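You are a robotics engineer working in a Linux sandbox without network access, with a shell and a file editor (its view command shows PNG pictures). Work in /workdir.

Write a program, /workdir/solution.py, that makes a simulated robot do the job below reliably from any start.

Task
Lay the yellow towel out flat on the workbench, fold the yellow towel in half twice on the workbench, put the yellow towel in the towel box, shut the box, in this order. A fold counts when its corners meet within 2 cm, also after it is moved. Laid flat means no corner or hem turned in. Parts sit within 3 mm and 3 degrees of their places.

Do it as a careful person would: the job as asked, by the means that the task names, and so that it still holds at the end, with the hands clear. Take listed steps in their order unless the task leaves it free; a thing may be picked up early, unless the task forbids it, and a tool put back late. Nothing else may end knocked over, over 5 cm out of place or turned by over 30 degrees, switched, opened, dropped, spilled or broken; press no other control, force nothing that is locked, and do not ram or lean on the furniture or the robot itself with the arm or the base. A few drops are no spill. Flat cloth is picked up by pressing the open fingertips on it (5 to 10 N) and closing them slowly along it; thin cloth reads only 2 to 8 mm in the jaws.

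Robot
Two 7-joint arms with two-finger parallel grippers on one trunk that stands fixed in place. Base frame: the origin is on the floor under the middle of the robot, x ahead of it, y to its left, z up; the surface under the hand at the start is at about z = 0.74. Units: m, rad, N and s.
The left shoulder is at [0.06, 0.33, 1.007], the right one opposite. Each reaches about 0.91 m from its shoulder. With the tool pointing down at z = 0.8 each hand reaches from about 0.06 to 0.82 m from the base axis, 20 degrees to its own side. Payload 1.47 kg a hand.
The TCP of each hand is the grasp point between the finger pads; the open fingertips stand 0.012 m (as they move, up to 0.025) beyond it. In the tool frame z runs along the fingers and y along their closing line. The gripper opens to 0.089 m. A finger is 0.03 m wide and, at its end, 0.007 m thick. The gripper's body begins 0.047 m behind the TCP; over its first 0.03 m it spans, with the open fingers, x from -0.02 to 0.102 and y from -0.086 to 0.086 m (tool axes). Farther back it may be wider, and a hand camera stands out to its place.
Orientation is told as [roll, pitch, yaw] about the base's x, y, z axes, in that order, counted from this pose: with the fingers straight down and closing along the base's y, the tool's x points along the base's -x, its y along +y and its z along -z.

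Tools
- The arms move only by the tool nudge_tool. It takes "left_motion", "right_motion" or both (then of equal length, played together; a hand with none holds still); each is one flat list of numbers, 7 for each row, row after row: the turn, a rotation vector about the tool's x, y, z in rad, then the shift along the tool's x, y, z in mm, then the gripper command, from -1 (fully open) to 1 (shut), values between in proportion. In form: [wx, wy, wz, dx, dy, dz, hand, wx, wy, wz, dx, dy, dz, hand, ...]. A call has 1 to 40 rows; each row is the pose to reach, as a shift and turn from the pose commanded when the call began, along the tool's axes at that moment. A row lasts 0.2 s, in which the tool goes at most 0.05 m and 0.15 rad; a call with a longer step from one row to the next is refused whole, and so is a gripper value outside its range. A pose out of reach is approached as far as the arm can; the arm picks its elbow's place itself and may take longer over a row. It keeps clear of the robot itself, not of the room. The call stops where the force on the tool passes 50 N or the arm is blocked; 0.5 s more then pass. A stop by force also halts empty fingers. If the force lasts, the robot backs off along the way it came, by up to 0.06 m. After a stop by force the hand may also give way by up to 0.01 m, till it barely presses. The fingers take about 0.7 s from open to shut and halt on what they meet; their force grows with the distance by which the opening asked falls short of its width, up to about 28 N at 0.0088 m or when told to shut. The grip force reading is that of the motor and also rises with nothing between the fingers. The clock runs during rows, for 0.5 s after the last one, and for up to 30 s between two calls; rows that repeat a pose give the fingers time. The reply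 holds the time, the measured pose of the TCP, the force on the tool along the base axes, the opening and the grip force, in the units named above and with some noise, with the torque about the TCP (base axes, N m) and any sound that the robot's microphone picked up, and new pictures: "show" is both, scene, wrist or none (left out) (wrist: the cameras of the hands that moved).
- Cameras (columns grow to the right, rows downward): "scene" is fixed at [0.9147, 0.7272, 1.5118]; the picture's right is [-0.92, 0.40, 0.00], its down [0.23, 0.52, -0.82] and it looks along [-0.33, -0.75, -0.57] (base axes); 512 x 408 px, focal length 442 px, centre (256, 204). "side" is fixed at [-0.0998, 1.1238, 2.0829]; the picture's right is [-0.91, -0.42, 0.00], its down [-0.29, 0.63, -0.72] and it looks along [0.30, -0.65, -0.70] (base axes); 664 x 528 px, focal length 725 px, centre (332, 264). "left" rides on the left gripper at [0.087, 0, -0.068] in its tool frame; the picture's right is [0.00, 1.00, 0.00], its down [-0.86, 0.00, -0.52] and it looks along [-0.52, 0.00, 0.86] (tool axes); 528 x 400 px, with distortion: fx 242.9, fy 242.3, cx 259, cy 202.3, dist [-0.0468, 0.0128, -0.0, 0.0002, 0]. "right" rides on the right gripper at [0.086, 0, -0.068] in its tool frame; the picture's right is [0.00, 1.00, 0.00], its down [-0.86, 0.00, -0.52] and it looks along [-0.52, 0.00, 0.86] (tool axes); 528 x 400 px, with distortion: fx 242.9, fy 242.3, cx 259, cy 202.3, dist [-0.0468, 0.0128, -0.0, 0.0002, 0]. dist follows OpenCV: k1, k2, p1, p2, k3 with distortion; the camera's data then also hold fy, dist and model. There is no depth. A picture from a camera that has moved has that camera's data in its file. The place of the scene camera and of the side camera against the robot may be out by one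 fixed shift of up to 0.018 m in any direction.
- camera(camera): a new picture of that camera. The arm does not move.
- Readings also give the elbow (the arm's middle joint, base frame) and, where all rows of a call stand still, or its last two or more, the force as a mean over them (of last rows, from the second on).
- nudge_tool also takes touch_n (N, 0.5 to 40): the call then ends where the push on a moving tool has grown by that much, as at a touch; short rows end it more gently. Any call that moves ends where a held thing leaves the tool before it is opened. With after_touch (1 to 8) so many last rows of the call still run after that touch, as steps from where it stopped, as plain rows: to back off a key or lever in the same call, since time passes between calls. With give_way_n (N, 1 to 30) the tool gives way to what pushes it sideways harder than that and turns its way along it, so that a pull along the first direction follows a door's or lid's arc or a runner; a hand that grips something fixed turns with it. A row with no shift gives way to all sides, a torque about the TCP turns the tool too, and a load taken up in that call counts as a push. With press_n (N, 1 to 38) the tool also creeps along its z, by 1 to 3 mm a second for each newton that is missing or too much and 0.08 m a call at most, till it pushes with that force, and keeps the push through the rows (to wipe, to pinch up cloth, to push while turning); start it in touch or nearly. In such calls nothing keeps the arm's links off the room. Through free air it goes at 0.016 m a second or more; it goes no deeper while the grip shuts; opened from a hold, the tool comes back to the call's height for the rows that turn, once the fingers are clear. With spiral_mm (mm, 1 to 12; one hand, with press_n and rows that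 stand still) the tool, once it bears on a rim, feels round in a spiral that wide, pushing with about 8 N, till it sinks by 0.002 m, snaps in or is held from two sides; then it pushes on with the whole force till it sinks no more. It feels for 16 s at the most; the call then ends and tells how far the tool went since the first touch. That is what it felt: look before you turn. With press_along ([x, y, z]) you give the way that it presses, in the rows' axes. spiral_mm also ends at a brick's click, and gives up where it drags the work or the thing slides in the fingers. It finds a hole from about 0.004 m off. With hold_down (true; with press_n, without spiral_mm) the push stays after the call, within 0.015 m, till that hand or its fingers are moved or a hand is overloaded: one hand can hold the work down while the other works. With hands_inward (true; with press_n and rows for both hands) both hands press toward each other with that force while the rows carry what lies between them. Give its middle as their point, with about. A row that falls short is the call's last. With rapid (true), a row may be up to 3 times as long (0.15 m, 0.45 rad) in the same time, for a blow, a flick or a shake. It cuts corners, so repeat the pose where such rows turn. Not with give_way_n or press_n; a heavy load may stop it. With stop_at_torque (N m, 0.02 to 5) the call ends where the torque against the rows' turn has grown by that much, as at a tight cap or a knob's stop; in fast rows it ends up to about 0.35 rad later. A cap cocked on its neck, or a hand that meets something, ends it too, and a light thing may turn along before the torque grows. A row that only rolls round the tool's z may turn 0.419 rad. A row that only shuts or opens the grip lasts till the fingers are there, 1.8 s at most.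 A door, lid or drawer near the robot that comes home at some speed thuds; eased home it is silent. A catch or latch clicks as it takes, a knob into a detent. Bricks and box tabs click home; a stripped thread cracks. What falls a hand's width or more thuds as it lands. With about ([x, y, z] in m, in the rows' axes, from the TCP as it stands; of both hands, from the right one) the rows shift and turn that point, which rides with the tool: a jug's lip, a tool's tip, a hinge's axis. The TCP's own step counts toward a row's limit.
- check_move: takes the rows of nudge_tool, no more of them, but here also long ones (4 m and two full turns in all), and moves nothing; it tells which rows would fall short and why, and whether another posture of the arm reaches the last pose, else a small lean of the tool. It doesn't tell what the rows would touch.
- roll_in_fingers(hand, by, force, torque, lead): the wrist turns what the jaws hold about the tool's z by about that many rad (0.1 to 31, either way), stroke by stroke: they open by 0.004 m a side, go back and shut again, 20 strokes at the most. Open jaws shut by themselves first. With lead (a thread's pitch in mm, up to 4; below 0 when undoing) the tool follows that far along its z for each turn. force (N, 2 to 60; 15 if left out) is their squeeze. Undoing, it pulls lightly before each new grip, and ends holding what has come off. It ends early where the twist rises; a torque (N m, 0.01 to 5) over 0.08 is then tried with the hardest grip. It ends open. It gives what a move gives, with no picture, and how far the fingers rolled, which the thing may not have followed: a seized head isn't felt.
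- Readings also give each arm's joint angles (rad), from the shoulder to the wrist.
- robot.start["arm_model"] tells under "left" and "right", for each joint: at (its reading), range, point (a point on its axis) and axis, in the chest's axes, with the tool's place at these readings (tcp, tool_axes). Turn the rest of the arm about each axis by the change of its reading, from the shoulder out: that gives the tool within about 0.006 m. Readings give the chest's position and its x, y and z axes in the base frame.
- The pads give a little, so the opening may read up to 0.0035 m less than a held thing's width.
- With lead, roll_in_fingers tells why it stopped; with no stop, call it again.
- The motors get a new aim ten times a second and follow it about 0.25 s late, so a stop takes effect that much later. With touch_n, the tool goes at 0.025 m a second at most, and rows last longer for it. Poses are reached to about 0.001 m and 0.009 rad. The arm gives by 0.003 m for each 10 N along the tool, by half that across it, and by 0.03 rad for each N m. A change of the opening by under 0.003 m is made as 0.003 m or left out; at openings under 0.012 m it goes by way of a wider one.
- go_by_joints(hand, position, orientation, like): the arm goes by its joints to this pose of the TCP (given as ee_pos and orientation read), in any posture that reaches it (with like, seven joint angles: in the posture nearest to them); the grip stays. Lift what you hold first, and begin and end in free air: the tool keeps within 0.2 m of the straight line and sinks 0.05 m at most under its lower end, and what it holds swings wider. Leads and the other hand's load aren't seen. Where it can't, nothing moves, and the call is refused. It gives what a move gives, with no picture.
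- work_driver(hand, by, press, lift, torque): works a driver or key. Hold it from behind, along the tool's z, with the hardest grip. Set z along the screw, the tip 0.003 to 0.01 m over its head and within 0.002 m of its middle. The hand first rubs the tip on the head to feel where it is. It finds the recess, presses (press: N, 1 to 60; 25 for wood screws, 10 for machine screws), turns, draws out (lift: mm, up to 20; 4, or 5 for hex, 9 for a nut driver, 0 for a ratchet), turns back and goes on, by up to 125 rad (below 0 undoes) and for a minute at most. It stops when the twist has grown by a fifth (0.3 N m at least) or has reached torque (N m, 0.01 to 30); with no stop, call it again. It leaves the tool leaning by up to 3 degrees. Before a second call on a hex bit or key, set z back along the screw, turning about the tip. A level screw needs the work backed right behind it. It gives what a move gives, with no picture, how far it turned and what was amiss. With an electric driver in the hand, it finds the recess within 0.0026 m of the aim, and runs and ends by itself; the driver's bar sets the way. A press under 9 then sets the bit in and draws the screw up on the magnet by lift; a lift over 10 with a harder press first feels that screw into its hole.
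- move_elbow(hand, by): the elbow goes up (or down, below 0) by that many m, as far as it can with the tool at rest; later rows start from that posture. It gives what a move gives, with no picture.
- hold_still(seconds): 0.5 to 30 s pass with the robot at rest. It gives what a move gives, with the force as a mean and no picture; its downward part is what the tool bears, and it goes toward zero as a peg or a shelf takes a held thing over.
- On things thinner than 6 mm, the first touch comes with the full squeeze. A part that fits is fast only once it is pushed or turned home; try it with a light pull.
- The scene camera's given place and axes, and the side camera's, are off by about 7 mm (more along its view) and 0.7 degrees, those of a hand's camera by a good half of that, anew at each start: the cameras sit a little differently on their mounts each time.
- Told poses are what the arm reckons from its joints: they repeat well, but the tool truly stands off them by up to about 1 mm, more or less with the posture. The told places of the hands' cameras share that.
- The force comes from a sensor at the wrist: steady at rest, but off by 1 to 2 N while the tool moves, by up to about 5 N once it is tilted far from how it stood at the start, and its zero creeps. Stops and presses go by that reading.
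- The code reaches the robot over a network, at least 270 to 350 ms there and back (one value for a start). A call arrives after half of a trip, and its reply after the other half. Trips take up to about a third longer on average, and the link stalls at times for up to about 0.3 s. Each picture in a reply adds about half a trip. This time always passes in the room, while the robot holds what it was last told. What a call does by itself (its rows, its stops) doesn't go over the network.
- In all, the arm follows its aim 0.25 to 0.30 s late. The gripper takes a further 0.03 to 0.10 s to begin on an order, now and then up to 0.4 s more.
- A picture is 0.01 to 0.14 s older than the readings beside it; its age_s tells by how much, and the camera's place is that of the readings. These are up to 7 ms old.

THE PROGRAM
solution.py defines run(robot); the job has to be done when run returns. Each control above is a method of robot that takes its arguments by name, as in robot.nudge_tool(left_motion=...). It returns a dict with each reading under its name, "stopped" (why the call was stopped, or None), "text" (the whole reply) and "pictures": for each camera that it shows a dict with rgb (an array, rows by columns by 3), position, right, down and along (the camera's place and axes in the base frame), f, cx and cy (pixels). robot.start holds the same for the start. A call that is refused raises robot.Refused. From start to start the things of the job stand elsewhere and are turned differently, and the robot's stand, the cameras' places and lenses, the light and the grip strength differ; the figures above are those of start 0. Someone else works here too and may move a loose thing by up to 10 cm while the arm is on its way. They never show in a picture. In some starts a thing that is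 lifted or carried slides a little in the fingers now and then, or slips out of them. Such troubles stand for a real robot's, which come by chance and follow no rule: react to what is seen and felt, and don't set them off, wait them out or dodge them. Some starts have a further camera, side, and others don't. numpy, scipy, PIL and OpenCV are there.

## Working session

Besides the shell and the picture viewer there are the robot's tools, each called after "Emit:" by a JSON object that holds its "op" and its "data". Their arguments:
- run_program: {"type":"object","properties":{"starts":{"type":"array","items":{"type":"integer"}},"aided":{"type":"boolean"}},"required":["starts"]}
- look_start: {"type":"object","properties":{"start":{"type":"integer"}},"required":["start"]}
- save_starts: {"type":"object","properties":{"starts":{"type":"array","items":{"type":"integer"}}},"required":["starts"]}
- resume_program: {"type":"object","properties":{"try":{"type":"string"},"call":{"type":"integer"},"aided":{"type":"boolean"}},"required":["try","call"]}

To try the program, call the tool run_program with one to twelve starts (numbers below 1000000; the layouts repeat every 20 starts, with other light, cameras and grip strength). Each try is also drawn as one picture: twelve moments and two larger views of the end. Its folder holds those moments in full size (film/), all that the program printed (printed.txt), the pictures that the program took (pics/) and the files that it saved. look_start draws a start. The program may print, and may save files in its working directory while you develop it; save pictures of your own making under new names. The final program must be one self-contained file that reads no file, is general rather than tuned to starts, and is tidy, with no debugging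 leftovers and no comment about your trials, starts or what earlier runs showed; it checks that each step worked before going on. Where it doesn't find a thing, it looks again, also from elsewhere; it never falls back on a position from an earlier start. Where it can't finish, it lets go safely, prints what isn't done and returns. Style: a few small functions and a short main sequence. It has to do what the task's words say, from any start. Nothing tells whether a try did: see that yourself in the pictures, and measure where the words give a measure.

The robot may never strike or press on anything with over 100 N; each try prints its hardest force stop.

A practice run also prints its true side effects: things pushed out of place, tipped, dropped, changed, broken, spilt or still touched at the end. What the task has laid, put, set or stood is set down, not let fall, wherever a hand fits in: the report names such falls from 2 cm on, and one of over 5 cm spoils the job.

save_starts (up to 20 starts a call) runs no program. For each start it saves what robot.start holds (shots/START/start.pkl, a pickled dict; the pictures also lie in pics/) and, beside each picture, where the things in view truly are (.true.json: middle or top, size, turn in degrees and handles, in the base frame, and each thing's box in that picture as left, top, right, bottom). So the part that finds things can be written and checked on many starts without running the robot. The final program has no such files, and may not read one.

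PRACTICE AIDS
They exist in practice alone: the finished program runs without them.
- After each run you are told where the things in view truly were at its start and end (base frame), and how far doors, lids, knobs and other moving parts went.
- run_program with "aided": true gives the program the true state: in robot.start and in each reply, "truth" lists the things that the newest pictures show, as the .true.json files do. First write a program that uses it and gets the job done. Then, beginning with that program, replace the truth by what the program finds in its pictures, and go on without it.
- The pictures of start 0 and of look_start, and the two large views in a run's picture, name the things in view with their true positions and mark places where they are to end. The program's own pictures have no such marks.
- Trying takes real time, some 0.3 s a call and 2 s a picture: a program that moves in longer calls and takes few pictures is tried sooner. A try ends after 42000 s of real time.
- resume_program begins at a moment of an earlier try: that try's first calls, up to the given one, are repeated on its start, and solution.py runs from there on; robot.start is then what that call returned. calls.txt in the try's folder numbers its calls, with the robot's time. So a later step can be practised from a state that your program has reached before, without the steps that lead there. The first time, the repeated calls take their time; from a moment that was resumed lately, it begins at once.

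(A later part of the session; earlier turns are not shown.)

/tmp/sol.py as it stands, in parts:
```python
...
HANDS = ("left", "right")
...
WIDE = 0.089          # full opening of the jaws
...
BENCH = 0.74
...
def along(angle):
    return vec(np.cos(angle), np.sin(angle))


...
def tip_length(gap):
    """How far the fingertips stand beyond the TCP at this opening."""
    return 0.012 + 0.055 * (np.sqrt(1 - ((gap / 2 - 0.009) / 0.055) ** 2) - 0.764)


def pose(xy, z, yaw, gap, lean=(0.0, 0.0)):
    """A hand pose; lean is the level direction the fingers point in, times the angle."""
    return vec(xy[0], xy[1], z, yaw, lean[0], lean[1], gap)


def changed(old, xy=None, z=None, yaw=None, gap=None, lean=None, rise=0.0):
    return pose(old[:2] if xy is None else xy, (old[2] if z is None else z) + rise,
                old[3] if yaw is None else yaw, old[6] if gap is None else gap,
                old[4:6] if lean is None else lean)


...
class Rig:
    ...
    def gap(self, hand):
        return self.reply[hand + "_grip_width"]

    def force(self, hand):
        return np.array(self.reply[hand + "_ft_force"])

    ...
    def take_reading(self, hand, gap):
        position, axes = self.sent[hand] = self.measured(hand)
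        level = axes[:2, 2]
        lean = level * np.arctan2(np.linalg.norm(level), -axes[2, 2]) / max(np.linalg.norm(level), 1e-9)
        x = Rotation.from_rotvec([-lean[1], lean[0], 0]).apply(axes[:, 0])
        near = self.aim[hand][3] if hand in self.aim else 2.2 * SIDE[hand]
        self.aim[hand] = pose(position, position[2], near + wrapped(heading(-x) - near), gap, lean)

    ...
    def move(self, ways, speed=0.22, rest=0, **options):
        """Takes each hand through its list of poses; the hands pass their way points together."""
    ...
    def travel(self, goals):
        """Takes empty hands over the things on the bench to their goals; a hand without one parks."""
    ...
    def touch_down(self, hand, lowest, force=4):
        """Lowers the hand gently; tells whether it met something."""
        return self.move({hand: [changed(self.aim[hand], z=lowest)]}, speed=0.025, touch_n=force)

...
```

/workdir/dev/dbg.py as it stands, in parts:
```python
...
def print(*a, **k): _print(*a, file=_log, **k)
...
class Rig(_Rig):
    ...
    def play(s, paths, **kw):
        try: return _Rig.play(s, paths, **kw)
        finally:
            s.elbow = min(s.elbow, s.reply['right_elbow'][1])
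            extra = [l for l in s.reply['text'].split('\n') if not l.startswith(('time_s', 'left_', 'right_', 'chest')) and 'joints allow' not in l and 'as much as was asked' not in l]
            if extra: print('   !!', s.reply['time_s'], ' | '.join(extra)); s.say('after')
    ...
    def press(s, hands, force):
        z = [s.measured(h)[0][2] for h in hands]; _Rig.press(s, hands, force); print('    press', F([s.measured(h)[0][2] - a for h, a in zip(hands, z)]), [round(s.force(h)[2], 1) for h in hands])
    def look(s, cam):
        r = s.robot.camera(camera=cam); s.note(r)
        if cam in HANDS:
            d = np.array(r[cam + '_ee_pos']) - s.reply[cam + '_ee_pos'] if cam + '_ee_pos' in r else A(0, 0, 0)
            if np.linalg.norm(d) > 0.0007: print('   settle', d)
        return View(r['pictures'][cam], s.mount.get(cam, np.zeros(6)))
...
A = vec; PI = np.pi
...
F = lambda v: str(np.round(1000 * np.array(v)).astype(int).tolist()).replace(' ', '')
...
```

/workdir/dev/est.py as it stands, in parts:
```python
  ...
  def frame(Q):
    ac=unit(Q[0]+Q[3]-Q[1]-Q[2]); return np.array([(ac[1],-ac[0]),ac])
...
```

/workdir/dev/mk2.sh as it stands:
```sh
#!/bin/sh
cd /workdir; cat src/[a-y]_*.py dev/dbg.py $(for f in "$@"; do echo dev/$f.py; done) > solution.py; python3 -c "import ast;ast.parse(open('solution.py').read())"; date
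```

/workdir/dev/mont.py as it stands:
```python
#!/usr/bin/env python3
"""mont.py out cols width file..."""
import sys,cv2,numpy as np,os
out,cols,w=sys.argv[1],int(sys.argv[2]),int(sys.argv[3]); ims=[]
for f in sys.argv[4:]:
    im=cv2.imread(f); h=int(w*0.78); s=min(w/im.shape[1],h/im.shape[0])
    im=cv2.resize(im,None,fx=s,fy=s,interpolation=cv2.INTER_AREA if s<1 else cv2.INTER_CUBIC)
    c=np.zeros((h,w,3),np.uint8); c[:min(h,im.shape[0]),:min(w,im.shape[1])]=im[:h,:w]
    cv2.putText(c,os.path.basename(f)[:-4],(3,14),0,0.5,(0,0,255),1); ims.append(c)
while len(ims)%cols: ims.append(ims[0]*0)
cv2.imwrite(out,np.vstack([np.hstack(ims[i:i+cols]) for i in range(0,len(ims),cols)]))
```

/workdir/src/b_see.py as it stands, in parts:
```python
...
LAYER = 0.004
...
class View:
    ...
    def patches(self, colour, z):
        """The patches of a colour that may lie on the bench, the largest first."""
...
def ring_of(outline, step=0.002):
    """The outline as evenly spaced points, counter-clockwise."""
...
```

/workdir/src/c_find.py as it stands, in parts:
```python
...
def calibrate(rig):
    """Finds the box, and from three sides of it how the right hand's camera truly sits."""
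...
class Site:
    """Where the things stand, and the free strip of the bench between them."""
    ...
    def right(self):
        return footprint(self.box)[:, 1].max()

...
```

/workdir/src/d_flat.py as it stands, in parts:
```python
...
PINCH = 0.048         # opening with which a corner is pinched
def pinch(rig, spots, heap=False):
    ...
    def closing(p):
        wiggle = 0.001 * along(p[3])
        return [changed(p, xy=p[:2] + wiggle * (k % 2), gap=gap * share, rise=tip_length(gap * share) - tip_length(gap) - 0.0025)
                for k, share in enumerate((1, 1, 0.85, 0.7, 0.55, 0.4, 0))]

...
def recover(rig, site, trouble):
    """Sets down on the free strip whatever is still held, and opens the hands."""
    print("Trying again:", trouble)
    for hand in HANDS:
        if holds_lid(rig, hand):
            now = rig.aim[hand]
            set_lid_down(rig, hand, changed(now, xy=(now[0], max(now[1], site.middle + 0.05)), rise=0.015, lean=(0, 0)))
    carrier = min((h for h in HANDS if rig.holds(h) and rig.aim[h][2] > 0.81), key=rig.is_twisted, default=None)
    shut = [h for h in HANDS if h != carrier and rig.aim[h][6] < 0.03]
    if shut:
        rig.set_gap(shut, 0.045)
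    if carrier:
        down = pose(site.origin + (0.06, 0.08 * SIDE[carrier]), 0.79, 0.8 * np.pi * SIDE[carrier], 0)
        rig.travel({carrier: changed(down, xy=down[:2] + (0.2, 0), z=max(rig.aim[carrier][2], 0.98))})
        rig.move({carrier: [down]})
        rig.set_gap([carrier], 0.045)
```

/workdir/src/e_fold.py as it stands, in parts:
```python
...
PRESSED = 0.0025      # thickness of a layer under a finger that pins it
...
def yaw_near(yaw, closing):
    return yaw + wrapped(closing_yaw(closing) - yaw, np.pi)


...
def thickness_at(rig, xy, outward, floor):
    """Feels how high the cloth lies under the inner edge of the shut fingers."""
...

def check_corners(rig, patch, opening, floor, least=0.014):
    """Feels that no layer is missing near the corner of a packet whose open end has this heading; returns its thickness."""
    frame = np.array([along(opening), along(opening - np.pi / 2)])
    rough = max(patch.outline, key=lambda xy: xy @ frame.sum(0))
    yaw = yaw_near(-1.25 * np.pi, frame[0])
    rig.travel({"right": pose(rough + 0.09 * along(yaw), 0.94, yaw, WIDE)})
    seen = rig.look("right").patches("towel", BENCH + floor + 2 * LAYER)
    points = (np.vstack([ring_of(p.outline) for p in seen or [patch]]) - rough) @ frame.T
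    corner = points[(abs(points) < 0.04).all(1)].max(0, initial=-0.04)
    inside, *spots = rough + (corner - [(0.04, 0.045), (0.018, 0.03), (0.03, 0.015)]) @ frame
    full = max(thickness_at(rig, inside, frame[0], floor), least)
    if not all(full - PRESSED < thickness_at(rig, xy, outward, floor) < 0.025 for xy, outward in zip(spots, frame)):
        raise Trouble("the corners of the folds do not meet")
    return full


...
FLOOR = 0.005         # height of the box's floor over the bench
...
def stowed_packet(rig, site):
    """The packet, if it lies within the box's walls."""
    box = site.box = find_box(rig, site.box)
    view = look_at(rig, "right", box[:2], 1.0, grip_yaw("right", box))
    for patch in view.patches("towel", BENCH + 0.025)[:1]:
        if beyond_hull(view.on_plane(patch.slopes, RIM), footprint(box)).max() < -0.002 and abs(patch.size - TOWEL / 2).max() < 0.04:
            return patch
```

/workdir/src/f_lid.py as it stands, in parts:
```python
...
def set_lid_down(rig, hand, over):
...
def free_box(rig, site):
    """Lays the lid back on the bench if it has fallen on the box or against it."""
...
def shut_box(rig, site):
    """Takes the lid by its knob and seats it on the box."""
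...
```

Emit:
{"op": "resume_program", "data": {"try": "081_start121", "call": 281, "aided": true}}

```text
start 121: the program ran to its end; ended at 783 s after 1 calls; force stops 1, the hardest at 86 N; side effects: blot towel is still touched; picture: runs/082_start121/film.png
truly, at the start (base frame, m): yellow towel middle [0.69, 0.242, 0.762], its own corners [[0.717, 0.187, 0.76], [0.795, 0.307, 0.796], [0.594, 0.331, 0.776], [0.592, 0.151, 0.747]], 33% lying open; workbench top [0.597, -0.195, 0.74], turned -90.0 degrees; towel box top [0.417, -0.535, 0.745], turned -90.0 degrees; towel box lid middle [0.366, 0.204, 0.757], turned 8.0 degrees; drip tray middle [0.69, 0.238, 0.754], turned -90.0 degrees
truly, at the end (base frame, m): yellow towel middle [0.391, -0.202, 0.75], its own corners [[0.316, 0.029, 0.748], [0.54, -0.091, 0.747], [0.339, -0.311, 0.743], [0.329, -0.28, 0.743]], 64% lying open; workbench top [0.597, -0.195, 0.74], turned -90.0 degrees; towel box lid middle [0.366, 0.204, 0.757], turned 8.0 degrees; towel box middle [0.417, -0.535, 0.767], turned -90.0 degrees; drip tray middle [0.69, 0.238, 0.754], turned -90.0 degrees; project board middle [0.657, -0.025, 0.377], turned -90.0 degrees
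time_s: 780.3
left_ee_pos: [0.54, -0.0885, 0.7662]
left_orientation: [0.005, 0.0, 1.99]
left_ft_force: [-2.0, 1.6, 6.3]
left_mean force: [-1.55, 1.44, 5.11]
left_ft_torque: [-0.07, 0.03, -0.04]
left_grip_width: 0.0471
left_gripper_force: 1.2
left_joint angles: [0.45, 0.846, 0.36, 1.443, -0.333, 0.915, -0.251]
left_elbow: [0.2789, 0.2042, 1.1641]
right_ee_pos: [0.3425, -0.3964, 0.7637]
right_orientation: [-0.001, 0.0, 1.307]
right_ft_force: [-0.2, -0.4, 5.5]
right_mean force: [-0.81, 0.21, 6.25]
right_ft_torque: [0.02, 0.13, -0.02]
right_grip_width: 0.0477
right_gripper_force: 1.0
right_joint angles: [-0.698, -0.117, 0.51, 2.887, 0.161, 0.361, 1.491]
right_elbow: [0.0849, -0.3181, 1.3031]
left joints allow a turn about the tool's z of: [3.142, -3.84]
right joints allow a turn about the tool's z of: [1.92, -4.712]
chest position: [-0.0002, -0.0001, 1.007]
chest axes: [[1.0, 0.0, 0.0002], [0.0, 1.0, -0.0001], [-0.0002, 0.0001, 1.0]]
[ 0.54   -0.0885  0.7662  1.99   -0.0046 -0.002   0.048 ]
[ 0.3425 -0.3964  0.7637 -4.9762  0.001  -0.0003  0.048 ]
time_s: 782.5
left_ee_pos: [0.5386, -0.0912, 0.7684]
left_orientation: [0.009, 0.012, 1.988]
left_ft_force: [-1.4, 1.0, 3.0]
left_ft_torque: [-0.05, -0.12, 0.0]
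left_grip_width: 0.0055
left_gripper_force: 4.2
left_joint angles: [0.445, 0.838, 0.365, 1.454, -0.328, 0.904, -0.253]
left_elbow: [0.2778, 0.2051, 1.1661]
right_ee_pos: [0.3422, -0.3955, 0.7651]
right_orientation: [0.004, 0.0, 1.309]
right_ft_force: [0.0, -0.4, 0.3]
right_ft_torque: [0.05, 0.01, 0.0]
right_grip_width: 0.0
right_gripper_force: 23.3
right_joint angles: [-0.693, -0.126, 0.508, 2.885, 0.168, 0.375, 1.489]
right_elbow: [0.0831, -0.3159, 1.3029]
left joints allow a turn about the tool's z of: [3.142, -3.84]
right joints allow a turn about the tool's z of: [1.92, -4.712]
chest position: [0.0, -0.0002, 1.007]
chest axes: [[1.0, 0.0, 0.0], [0.0, 1.0, 0.0], [0.0, 0.0, 1.0]]
stops so far: 1, the hardest at 86 N
stopped in row 7 (right hand): the force on the tool passed its limit at 86 N (the readings are from after the stop); the commanded pose is now the measured one
```

```bash
cd /workdir && ls runs/082_start121/pics; python3 dev/mont.py v/m.png 2 700 $(ls runs/082_start121/pics/*right.png | tail -2) $(ls runs/082_start121/pics/*scene.png | tail -1) dev/data/k081/p121/325_right.png
```

```text
332_left.json
332_left.png
332_right.json
332_right.png
332_scene.json
332_scene.png
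```

View /workdir/v/m.png

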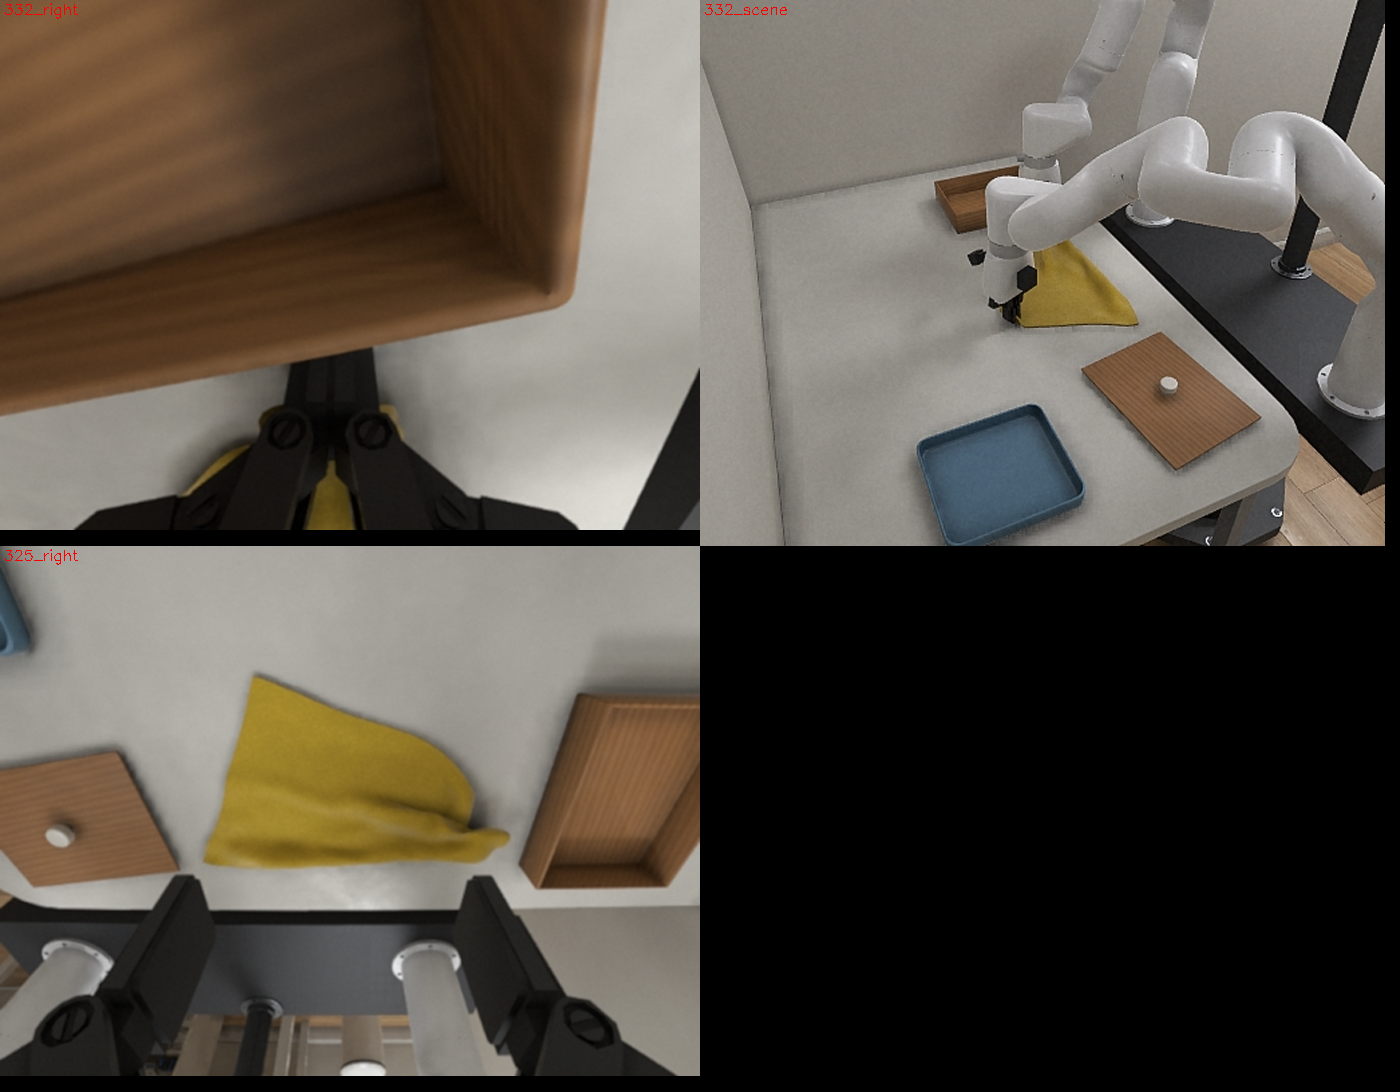

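```bash
cd /workdir && cat > dev/m16.py <<'E'
def run(robot):
    rig = Rig(robot); gap = PINCH; h = 'right'
    for k in HANDS: rig.take_reading(k, gap)
    p0 = rig.aim[h].copy(); rng = np.random.default_rng(0)
    V = {'orig': [(s, -.0025) for s in (1, 1, .85, .7, .55, .4, 0)],
         'slow': [(s, -.0025) for s in (1, 1, .85, .7, .55, .4, .25, .1, 0)],
         'deep': [(s, -.004) for s in (1, 1, .85, .7, .55, .4, 0)]}
    for n in range(10):
        xy = p0[:2] + (rng.uniform(0, .15), rng.uniform(-.003, .003)) if n else p0[:2]; yaw = p0[3] + rng.uniform(-.1, .4) * (n > 0); out = []
        for name, v in V.items():
            rig.travel({h: pose(xy, BENCH + .02 + tip_length(gap), yaw, gap)}) if not out else rig.move({h: [changed(rig.aim[h], rise=.015), pose(xy, BENCH + .015 + tip_length(gap), yaw, gap)]}, rest=3)
            rig.touch_down(h, BENCH + tip_length(gap) - .006); rig.press([h], 7); p = rig.aim[h]; w = .001 * along(p[3])
            try: rig.play({h: [changed(p, xy=p[:2] + w * (k % 2), gap=gap * s, rise=tip_length(gap * s) - tip_length(gap) + dz) for k, (s, dz) in enumerate(v)]}); out.append(f'{name} F{rig.force(h)[2]:.0f} w{1000*rig.gap(h):.0f}')
            except Trouble as t: out.append(name + ' STOP ' + str(t)[11:17] + str(t).split('limit')[-1][:10])
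        _print(F(xy), *out)
E
dev/mk2.sh m16
```

```text
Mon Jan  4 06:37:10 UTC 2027
```

Emit:
{"op": "resume_program", "data": {"try": "081_start121", "call": 281}}

```text
start 121: the program ran to its end; ended at 1030 s after 120 calls; force stops 1, the hardest at 69 N; side effects: blot towel is still touched; picture: runs/083_start121/film.png
truly, at the start (base frame, m): yellow towel middle [0.69, 0.242, 0.762], its own corners [[0.717, 0.187, 0.76], [0.795, 0.307, 0.796], [0.594, 0.331, 0.776], [0.592, 0.151, 0.747]], 33% lying open; workbench top [0.597, -0.195, 0.74], turned -90.0 degrees; towel box top [0.417, -0.535, 0.745], turned -90.0 degrees; towel box lid middle [0.366, 0.204, 0.757], turned 8.0 degrees; drip tray middle [0.69, 0.238, 0.754], turned -90.0 degrees
truly, at the end (base frame, m): yellow towel middle [0.398, -0.321, 0.751], its own corners [[0.325, -0.11, 0.747], [0.571, -0.244, 0.744], [0.443, -0.379, 0.757], [0.341, -0.435, 0.794]], 55% lying open; workbench top [0.597, -0.195, 0.74], turned -90.0 degrees; towel box top [0.417, -0.535, 0.745], turned -90.0 degrees; towel box lid middle [0.366, 0.204, 0.757], turned 8.0 degrees; towel box middle [0.417, -0.535, 0.767], turned -90.0 degrees
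[342,-396] orig STOP row 7  at 69 N ( slow F16 w4 deep F22 w4
[383,-399] orig F10 w8 slow F12 w10 deep F14 w12
[464,-394] orig F10 w8 slow F12 w11 deep F14 w8
[452,-396] orig F8 w6 slow F10 w7 deep F16 w8
[465,-399] orig F12 w11 slow F10 w9 deep F13 w8
[348,-395] orig F10 w4 slow F14 w7 deep F14 w6
[472,-396] orig F12 w6 slow F11 w4 deep F14 w5
[406,-399] orig F14 w7 slow F12 w7 deep F16 w6
[443,-396] orig F13 w14 slow F12 w10 deep F16 w11
[400,-393] orig F13 w15 slow F13 w14 deep F15 w14
```

```bash
cd /workdir && cat > dev/m16.py <<'E'
def run(robot):
    rig = Rig(robot); gap = PINCH; h = 'right'
    for k in HANDS: rig.take_reading(k, gap)
    p0 = rig.aim[h].copy(); rng = np.random.default_rng(0); rig.look(h)
    V = {'slow': [(s, -.0025) for s in (1, 1, .85, .7, .55, .4, .25, .1, 0)],
         'orig': [(s, -.0025) for s in (1, 1, .85, .7, .55, .4, 0)],
         'deep': [(s, -.004) for s in (1, 1, .85, .7, .55, .4, 0)]}
    for n in range(8):
        xy = A(.68 + rng.uniform(0, .05), -.39 + rng.uniform(-.03, .03)) if n else p0[:2]; yaw = p0[3] + rng.uniform(-.1, 2) * (n > 0); out = []
        for name, v in V.items():
            if n or out:
                rig.move({h: [changed(rig.aim[h], rise=.015 if out else .07), pose(xy, BENCH + (.015 if out else .07) + tip_length(gap), yaw, gap), pose(xy, BENCH + .015 + tip_length(gap), yaw, gap)]}, .12, rest=3)
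                rig.touch_down(h, BENCH + tip_length(gap) - .006); rig.press([h], 7)
            p = rig.aim[h]; w = .001 * along(p[3])
            try: rig.play({h: [changed(p, xy=p[:2] + w * (k % 2), gap=gap * s, rise=tip_length(gap * s) - tip_length(gap) + dz) for k, (s, dz) in enumerate(v)]}); out.append(f'{name} F{rig.force(h)[2]:.0f} w{1000*rig.gap(h):.0f}')
            except Trouble as t: out.append(name + ' STOP ' + str(t)[11:17] + str(t).split('limit')[-1][:10])
            if not n: rig.look(h)
        _print(F(xy), *out)
E
dev/mk2.sh m16
```

```text
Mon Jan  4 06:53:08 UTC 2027
```

Emit:
{"op": "resume_program", "data": {"try": "081_start121", "call": 281}}

```text
start 121: the program crashed; ended at 881 s after 50 calls; force stops 0; side effects: blot towel is still touched; picture: runs/084_start121/film.png
truly, at the start (base frame, m): yellow towel middle [0.69, 0.242, 0.762], its own corners [[0.717, 0.187, 0.76], [0.795, 0.307, 0.796], [0.594, 0.331, 0.776], [0.592, 0.151, 0.747]], 33% lying open; workbench top [0.597, -0.195, 0.74], turned -90.0 degrees; towel box top [0.417, -0.535, 0.745], turned -90.0 degrees; towel box lid middle [0.366, 0.204, 0.757], turned 8.0 degrees; drip tray middle [0.69, 0.238, 0.754], turned -90.0 degrees
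truly, at the end (base frame, m): yellow towel middle [0.385, -0.213, 0.749], its own corners [[0.3, 0.021, 0.748], [0.558, -0.081, 0.744], [0.341, -0.353, 0.743], [0.327, -0.312, 0.743]], 68% lying open; workbench top [0.597, -0.195, 0.74], turned -90.0 degrees; towel box lid middle [0.366, 0.204, 0.757], turned 8.0 degrees; towel box middle [0.417, -0.535, 0.767], turned -90.0 degrees; drip tray middle [0.69, 0.238, 0.754], turned -90.0 degrees; project board middle [0.657, -0.025, 0.377], turned -90.0 degrees
[342,-396] slow F14 w0 orig F20 w3 deep F18 w4
[693,-418] slow F10 w0 orig F9 w0 deep F10 w0
[721,-365] slow F10 w0 orig F10 w0 deep F12 w0
[716,-387] slow F10 w0 orig F10 w0 deep F11 w0
Traceback (most recent call last):
  File "solution.py", line 1264, in run
    rig.move({h: [changed(rig.aim[h], rise=.015 if out else .07), pose(xy, BENCH + (.015 if out else .07) + tip_length(gap), yaw, gap), pose(xy, BENCH + .015 + tip_length(gap), yaw, gap)]}, .12, rest=3)
    ~~~~~~~~^^^^^^^^^^^^^^^^^^^^^^^^^^^^^^^^^^^^^^^^^^^^^^^^^^^^^^^^^^^^^^^^^^^^^^^^^^^^^^^^^^^^^^^^^^^^^^^^^^^^^^^^^^^^^^^^^^^^^^^^^^^^^^^^^^^^^^^^^^^^^^^^^^^^^^^^^^^^^^^^^^^^^^^^^^^^^^^^^^^^^^^^^^^^^^
  File "solution.py", line 175, in move
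    return self.play({h: path[1:] + path[-1:] * rest for h, path in paths.items()}, **options)
           ~~~~~~~~~^^^^^^^^^^^^^^^^^^^^^^^^^^^^^^^^^^^^^^^^^^^^^^^^^^^^^^^^^^^^^^^^^^^^^^^^^^
  File "solution.py", line 1161, in play
    try: return _Rig.play(s, paths, **kw)
                ~~~~~~~~~^^^^^^^^^^^^^^^^
  File "solution.py", line 163, in play
    raise Trouble(stopped) if stopped else OutOfReach("a pose is out of reach")
<run_path>.Trouble: stopped in row 3 (right hand): the held thing left the tool; the commanded pose is now the measured one
```

```bash
cd /workdir && python3 - <<'E'
def sub(f,a,b):
    s=open(f).read(); assert s.count(a)==1,(f,a); open(f,'w').write(s.replace(a,b))
sub('src/d_flat.py','(1, 1, 0.85, 0.7, 0.55, 0.4, 0)','(1, 1, 0.85, 0.7, 0.55, 0.4, 0.25, 0.1, 0)')
sub('src/d_flat.py','''            now = rig.aim[hand]
            set_lid_down(rig, hand, changed(now, xy=(now[0], max(now[1], site.middle + 0.05)), rise=0.015, lean=(0, 0)))
''','''            site.lid[:2] = (site.box[0], site.middle + 0.05) if hand == "right" else rig.aim[hand][:2]
            set_lid_down(rig, hand, changed(rig.aim[hand], xy=site.lid[:2], rise=0.04, lean=(0, 0)))
''')
sub('src/e_fold.py','''def check_corners(rig, patch, opening, floor, least=0.014):
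    """Feels that no layer is missing near the corner of a packet whose open end has this heading; returns its thickness."""
''','''def check_corners(rig, patch, opening, floor, before=None):
    """Feels that no layer is short or tucked in at the corner of a packet whose open end has this heading; returns its thickness."""
''')
sub('src/e_fold.py','''    full = max(thickness_at(rig, inside, frame[0], floor), least)
    if not all(full - PRESSED < thickness_at(rig, xy, outward, floor) < 0.025 for xy, outward in zip(spots, frame)):
''','''    full = max(thickness_at(rig, inside, frame[0], floor), before or 3.5 * LAYER)
    least, most = full - PRESSED, (before or full) + 0.002
    if full > most or not all(least < thickness_at(rig, xy, outward, floor) < most for xy, outward in zip(spots, frame)):
''')
E
cat > dev/m16.py <<'E'
def run(robot):
    rig = Rig(robot); rig.ids = [3, 0, 1, 2]; site = Site(rig)
    try: check_corners(rig, stowed_packet(rig, site), site.box[2], FLOOR)
    except Trouble as t: print(t)
    for k in range(4):
        try: k and (free_box(rig, site), stowed_packet(rig, site)); shut_box(rig, site); break
        except Trouble as trouble: recover(rig, site, trouble)
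    rig.travel({})
E
dev/mk2.sh m12 m16
```

```text
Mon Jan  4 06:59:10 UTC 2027
```

Emit:
{"op": "resume_program", "data": {"try": "081_start120", "call": 1223, "aided": true}}

```text
start 120: the program ran to its end; ended at 3093 s after 71 calls; force stops 0; side effects: none; picture: runs/085_start120/film.png
truly, at the start (base frame, m): yellow towel middle [0.739, 0.195, 0.762], its own corners [[0.768, 0.141, 0.76], [0.842, 0.264, 0.796], [0.641, 0.281, 0.776], [0.644, 0.102, 0.747]], 32% lying open; workbench top [0.647, -0.245, 0.74], turned -90.0 degrees; towel box top [0.467, -0.585, 0.745], turned -90.0 degrees; towel box lid middle [0.425, 0.177, 0.757], turned -1.0 degrees; towel box middle [0.467, -0.585, 0.767], turned -90.0 degrees; drip tray middle [0.74, 0.192, 0.754], turned -89.0 degrees
truly, at the end (base frame, m): yellow towel middle [0.477, -0.589, 0.759], its own corners [[0.57, -0.653, 0.771], [0.567, -0.656, 0.776], [0.543, -0.645, 0.748], [0.568, -0.651, 0.764]], 27% lying open; workbench top [0.647, -0.245, 0.74], turned -90.0 degrees; towel box top [0.467, -0.585, 0.745], turned -90.0 degrees; towel box lid middle [0.469, -0.586, 0.805], turned 90.0 degrees; towel box middle [0.467, -0.585, 0.767], turned -90.0 degrees
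```

```bash
cd /workdir; grep "probe\|meet\|Trying\|shut\|lid \[" runs/085_start120/log.txt | cut -c1-200; diff -r src src_bak_ctx12 | grep -c '^<'
```

```text
    lid [ 0.357   0.2297 -1.5708] true {'centre': [0.359, 0.229, 0.757], 'yaw': -1.0, 'tilt': 0}
@  probe box 15.2 reach [12,37,39,36]
@  probe box 14.8 reach [-10,15,17,14]
@  probe box 15.5 reach [0,3,6,6]
@  meet True
== shut_box
    lid [0.3579 0.2307 1.5692] true {'centre': [0.359, 0.229, 0.757], 'yaw': -1.0, 'tilt': 0}
Trying again: the lid does not sit as it should
== shut_box
    lid [ 0.4675 -0.1554  1.5492] true {'centre': [0.468, -0.157, 0.757], 'yaw': -1.0, 'tilt': 0}
@  is_shut True [(np.float64(1.0), np.float64(-3.0))] [[1,1]]
@shut {'centre': [0.469, -0.586, 0.805], 'yaw': 90.0, 'tilt': 0} [0.467, -0.585, 0.767] t 3092.7
22
```

```bash
cd /workdir; python3 - <<'E'
import cv2,numpy as np,glob
a=cv2.imread('dev/data/k081/p120/1303_right.png')[50:230,230:410]
b=cv2.imread('dev/data/k081/p120/1301_right.png')[105:245,240:380]
fs=sorted(glob.glob('runs/085_start120/pics/*right.png')); print(fs)
r=lambda x:cv2.resize(x,(620,620),interpolation=cv2.INTER_CUBIC)
cv2.imwrite('v/m.png',np.hstack([r(a),r(b)]))
E
```

```text
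['runs/085_start120/pics/1300_right.png', 'runs/085_start120/pics/1302_right.png', 'runs/085_start120/pics/1304_right.png', 'runs/085_start120/pics/1306_right.png', 'runs/085_start120/pics/1308_right.png', 'runs/085_start120/pics/1310_right.png', 'runs/085_start120/pics/1312_right.png', 'runs/085_start120/pics/1320_right.png', 'runs/085_start120/pics/1322_right.png', 'runs/085_start120/pics/1325_right.png', 'runs/085_start120/pics/1339_right.png', 'runs/085_start120/pics/1343_right.png', 'runs/085_start120/pics/1350_right.png', 'runs/085_start120/pics/1352_right.png', 'runs/085_start120/pics/1354_right.png', 'runs/085_start120/pics/1356_right.png', 'runs/085_start120/pics/1360_right.png', 'runs/085_start120/pics/1363_right.png', 'runs/085_start120/pics/1367_right.png', 'runs/085_start120/pics/1370_right.png', 'runs/085_start120/pics/1372_right.png']
```

View /workdir/v/m.png

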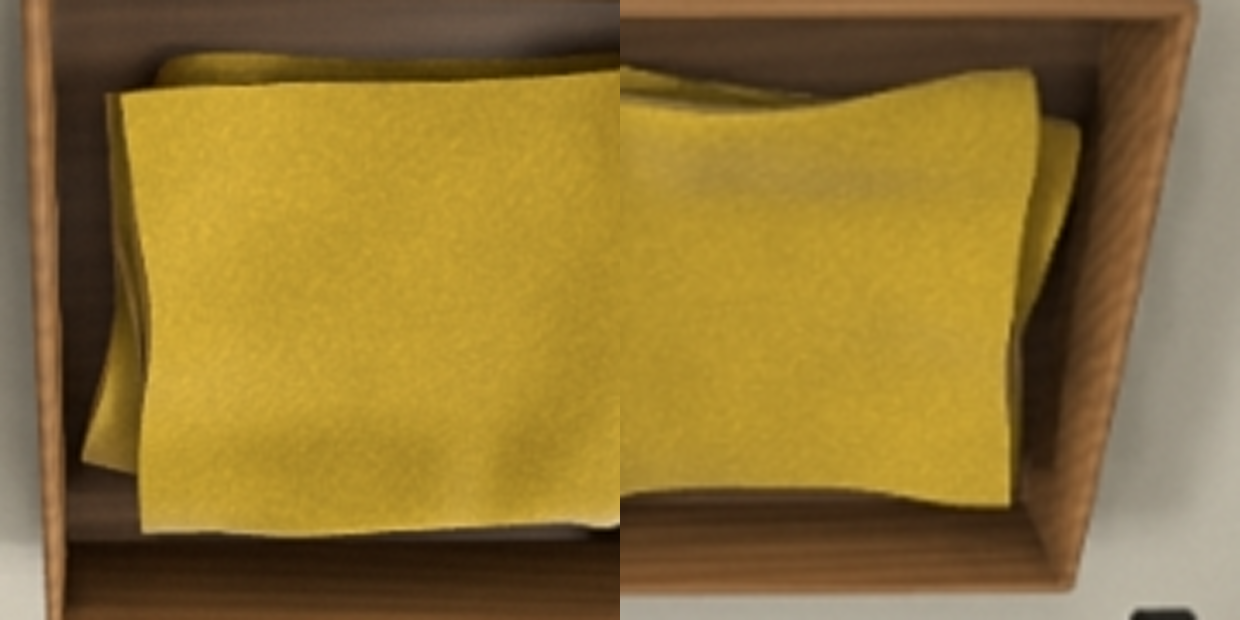

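```bash
cd /workdir && cat > dev/m16.py <<'E'
def run(robot):
    rig = Rig(robot); rig.ids = [3, 0, 1, 2]; site = Site.__new__(Site); site.box = calibrate(rig); patch = stowed_packet(rig, site); opening, floor = site.box[2], FLOOR
    frame = np.array([along(opening), along(opening - np.pi / 2)])
    rough = max(patch.outline, key=lambda xy: xy @ frame.sum(0))
    yaw = yaw_near(-1.25 * np.pi, frame[0])
    rig.travel({"right": pose(rough + 0.09 * along(yaw), 0.94, yaw, WIDE)})
    seen = rig.look("right").patches("towel", BENCH + floor + 2 * LAYER)
    points = (np.vstack([ring_of(p.outline) for p in seen or [patch]]) - rough) @ frame.T
    corner = points[(abs(points) < 0.04).all(1)].max(0, initial=-0.04)
    for a, b, k in [(40, 45, 0), (22, 30, 0), (26, 30, 0), (30, 30, 0), (34, 30, 0), (40, 30, 0), (30, 20, 1), (30, 25, 1), (30, 30, 1), (30, 40, 1)]:
        _print(a, b, k, round(1000 * thickness_at(rig, rough + (corner - A(a, b) / 1000) @ frame, frame[k], floor), 1), end=' | ')
E
dev/mk2.sh m16
```

```text
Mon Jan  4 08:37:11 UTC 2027
```

Emit:
{"op": "resume_program", "data": {"try": "081_start120", "call": 1223, "aided": true}}

```text
start 120: the program ran to its end; ended at 3066 s after 56 calls; force stops 0; side effects: none; picture: runs/086_start120/film.png
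truly, at the start (base frame, m): yellow towel middle [0.739, 0.195, 0.762], its own corners [[0.768, 0.141, 0.76], [0.842, 0.264, 0.796], [0.641, 0.281, 0.776], [0.644, 0.102, 0.747]], 32% lying open; workbench top [0.647, -0.245, 0.74], turned -90.0 degrees; towel box top [0.467, -0.585, 0.745], turned -90.0 degrees; towel box lid middle [0.425, 0.177, 0.757], turned -1.0 degrees; towel box middle [0.467, -0.585, 0.767], turned -90.0 degrees; drip tray middle [0.74, 0.192, 0.754], turned -89.0 degrees
truly, at the end (base frame, m): yellow towel middle [0.477, -0.589, 0.759], its own corners [[0.571, -0.653, 0.772], [0.567, -0.657, 0.776], [0.544, -0.647, 0.748], [0.569, -0.653, 0.764]], 27% lying open; workbench top [0.647, -0.245, 0.74], turned -90.0 degrees; towel box top [0.467, -0.585, 0.745], turned -90.0 degrees; towel box lid middle [0.359, 0.229, 0.757], turned -1.0 degrees; towel box middle [0.467, -0.585, 0.767], turned -90.0 degrees
40 45 0 15.2 | 22 30 0 15.7 | 26 30 0 16.1 | 30 30 0 16.2 | 34 30 0 16.1 | 40 30 0 16.0 | 30 20 1 15.7 | 30 25 1 16.5 | 30 30 1 16.5 | 30 40 1 15.6 |
```

```bash
cd /workdir && grep press runs/086_start120/log.txt | tr '\n' ' ' | cut -c1-400; cat src/[a-y]_*.py > solution.py; python3 -c "import solution"
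```

```text
    press [-3] [np.float64(5.8)]     press [-3] [np.float64(5.3)]     press [-3] [np.float64(5.6)]     press [-2] [np.float64(5.6)]     press [-2] [np.float64(5.3)]     press [-3] [np.float64(5.2)]     press [-2] [np.float64(5.0)]     press [-2] [np.float64(4.8)]     press [-3] [np.float64(4.9)]     press [-2] [np.float64(5.3)] 
```

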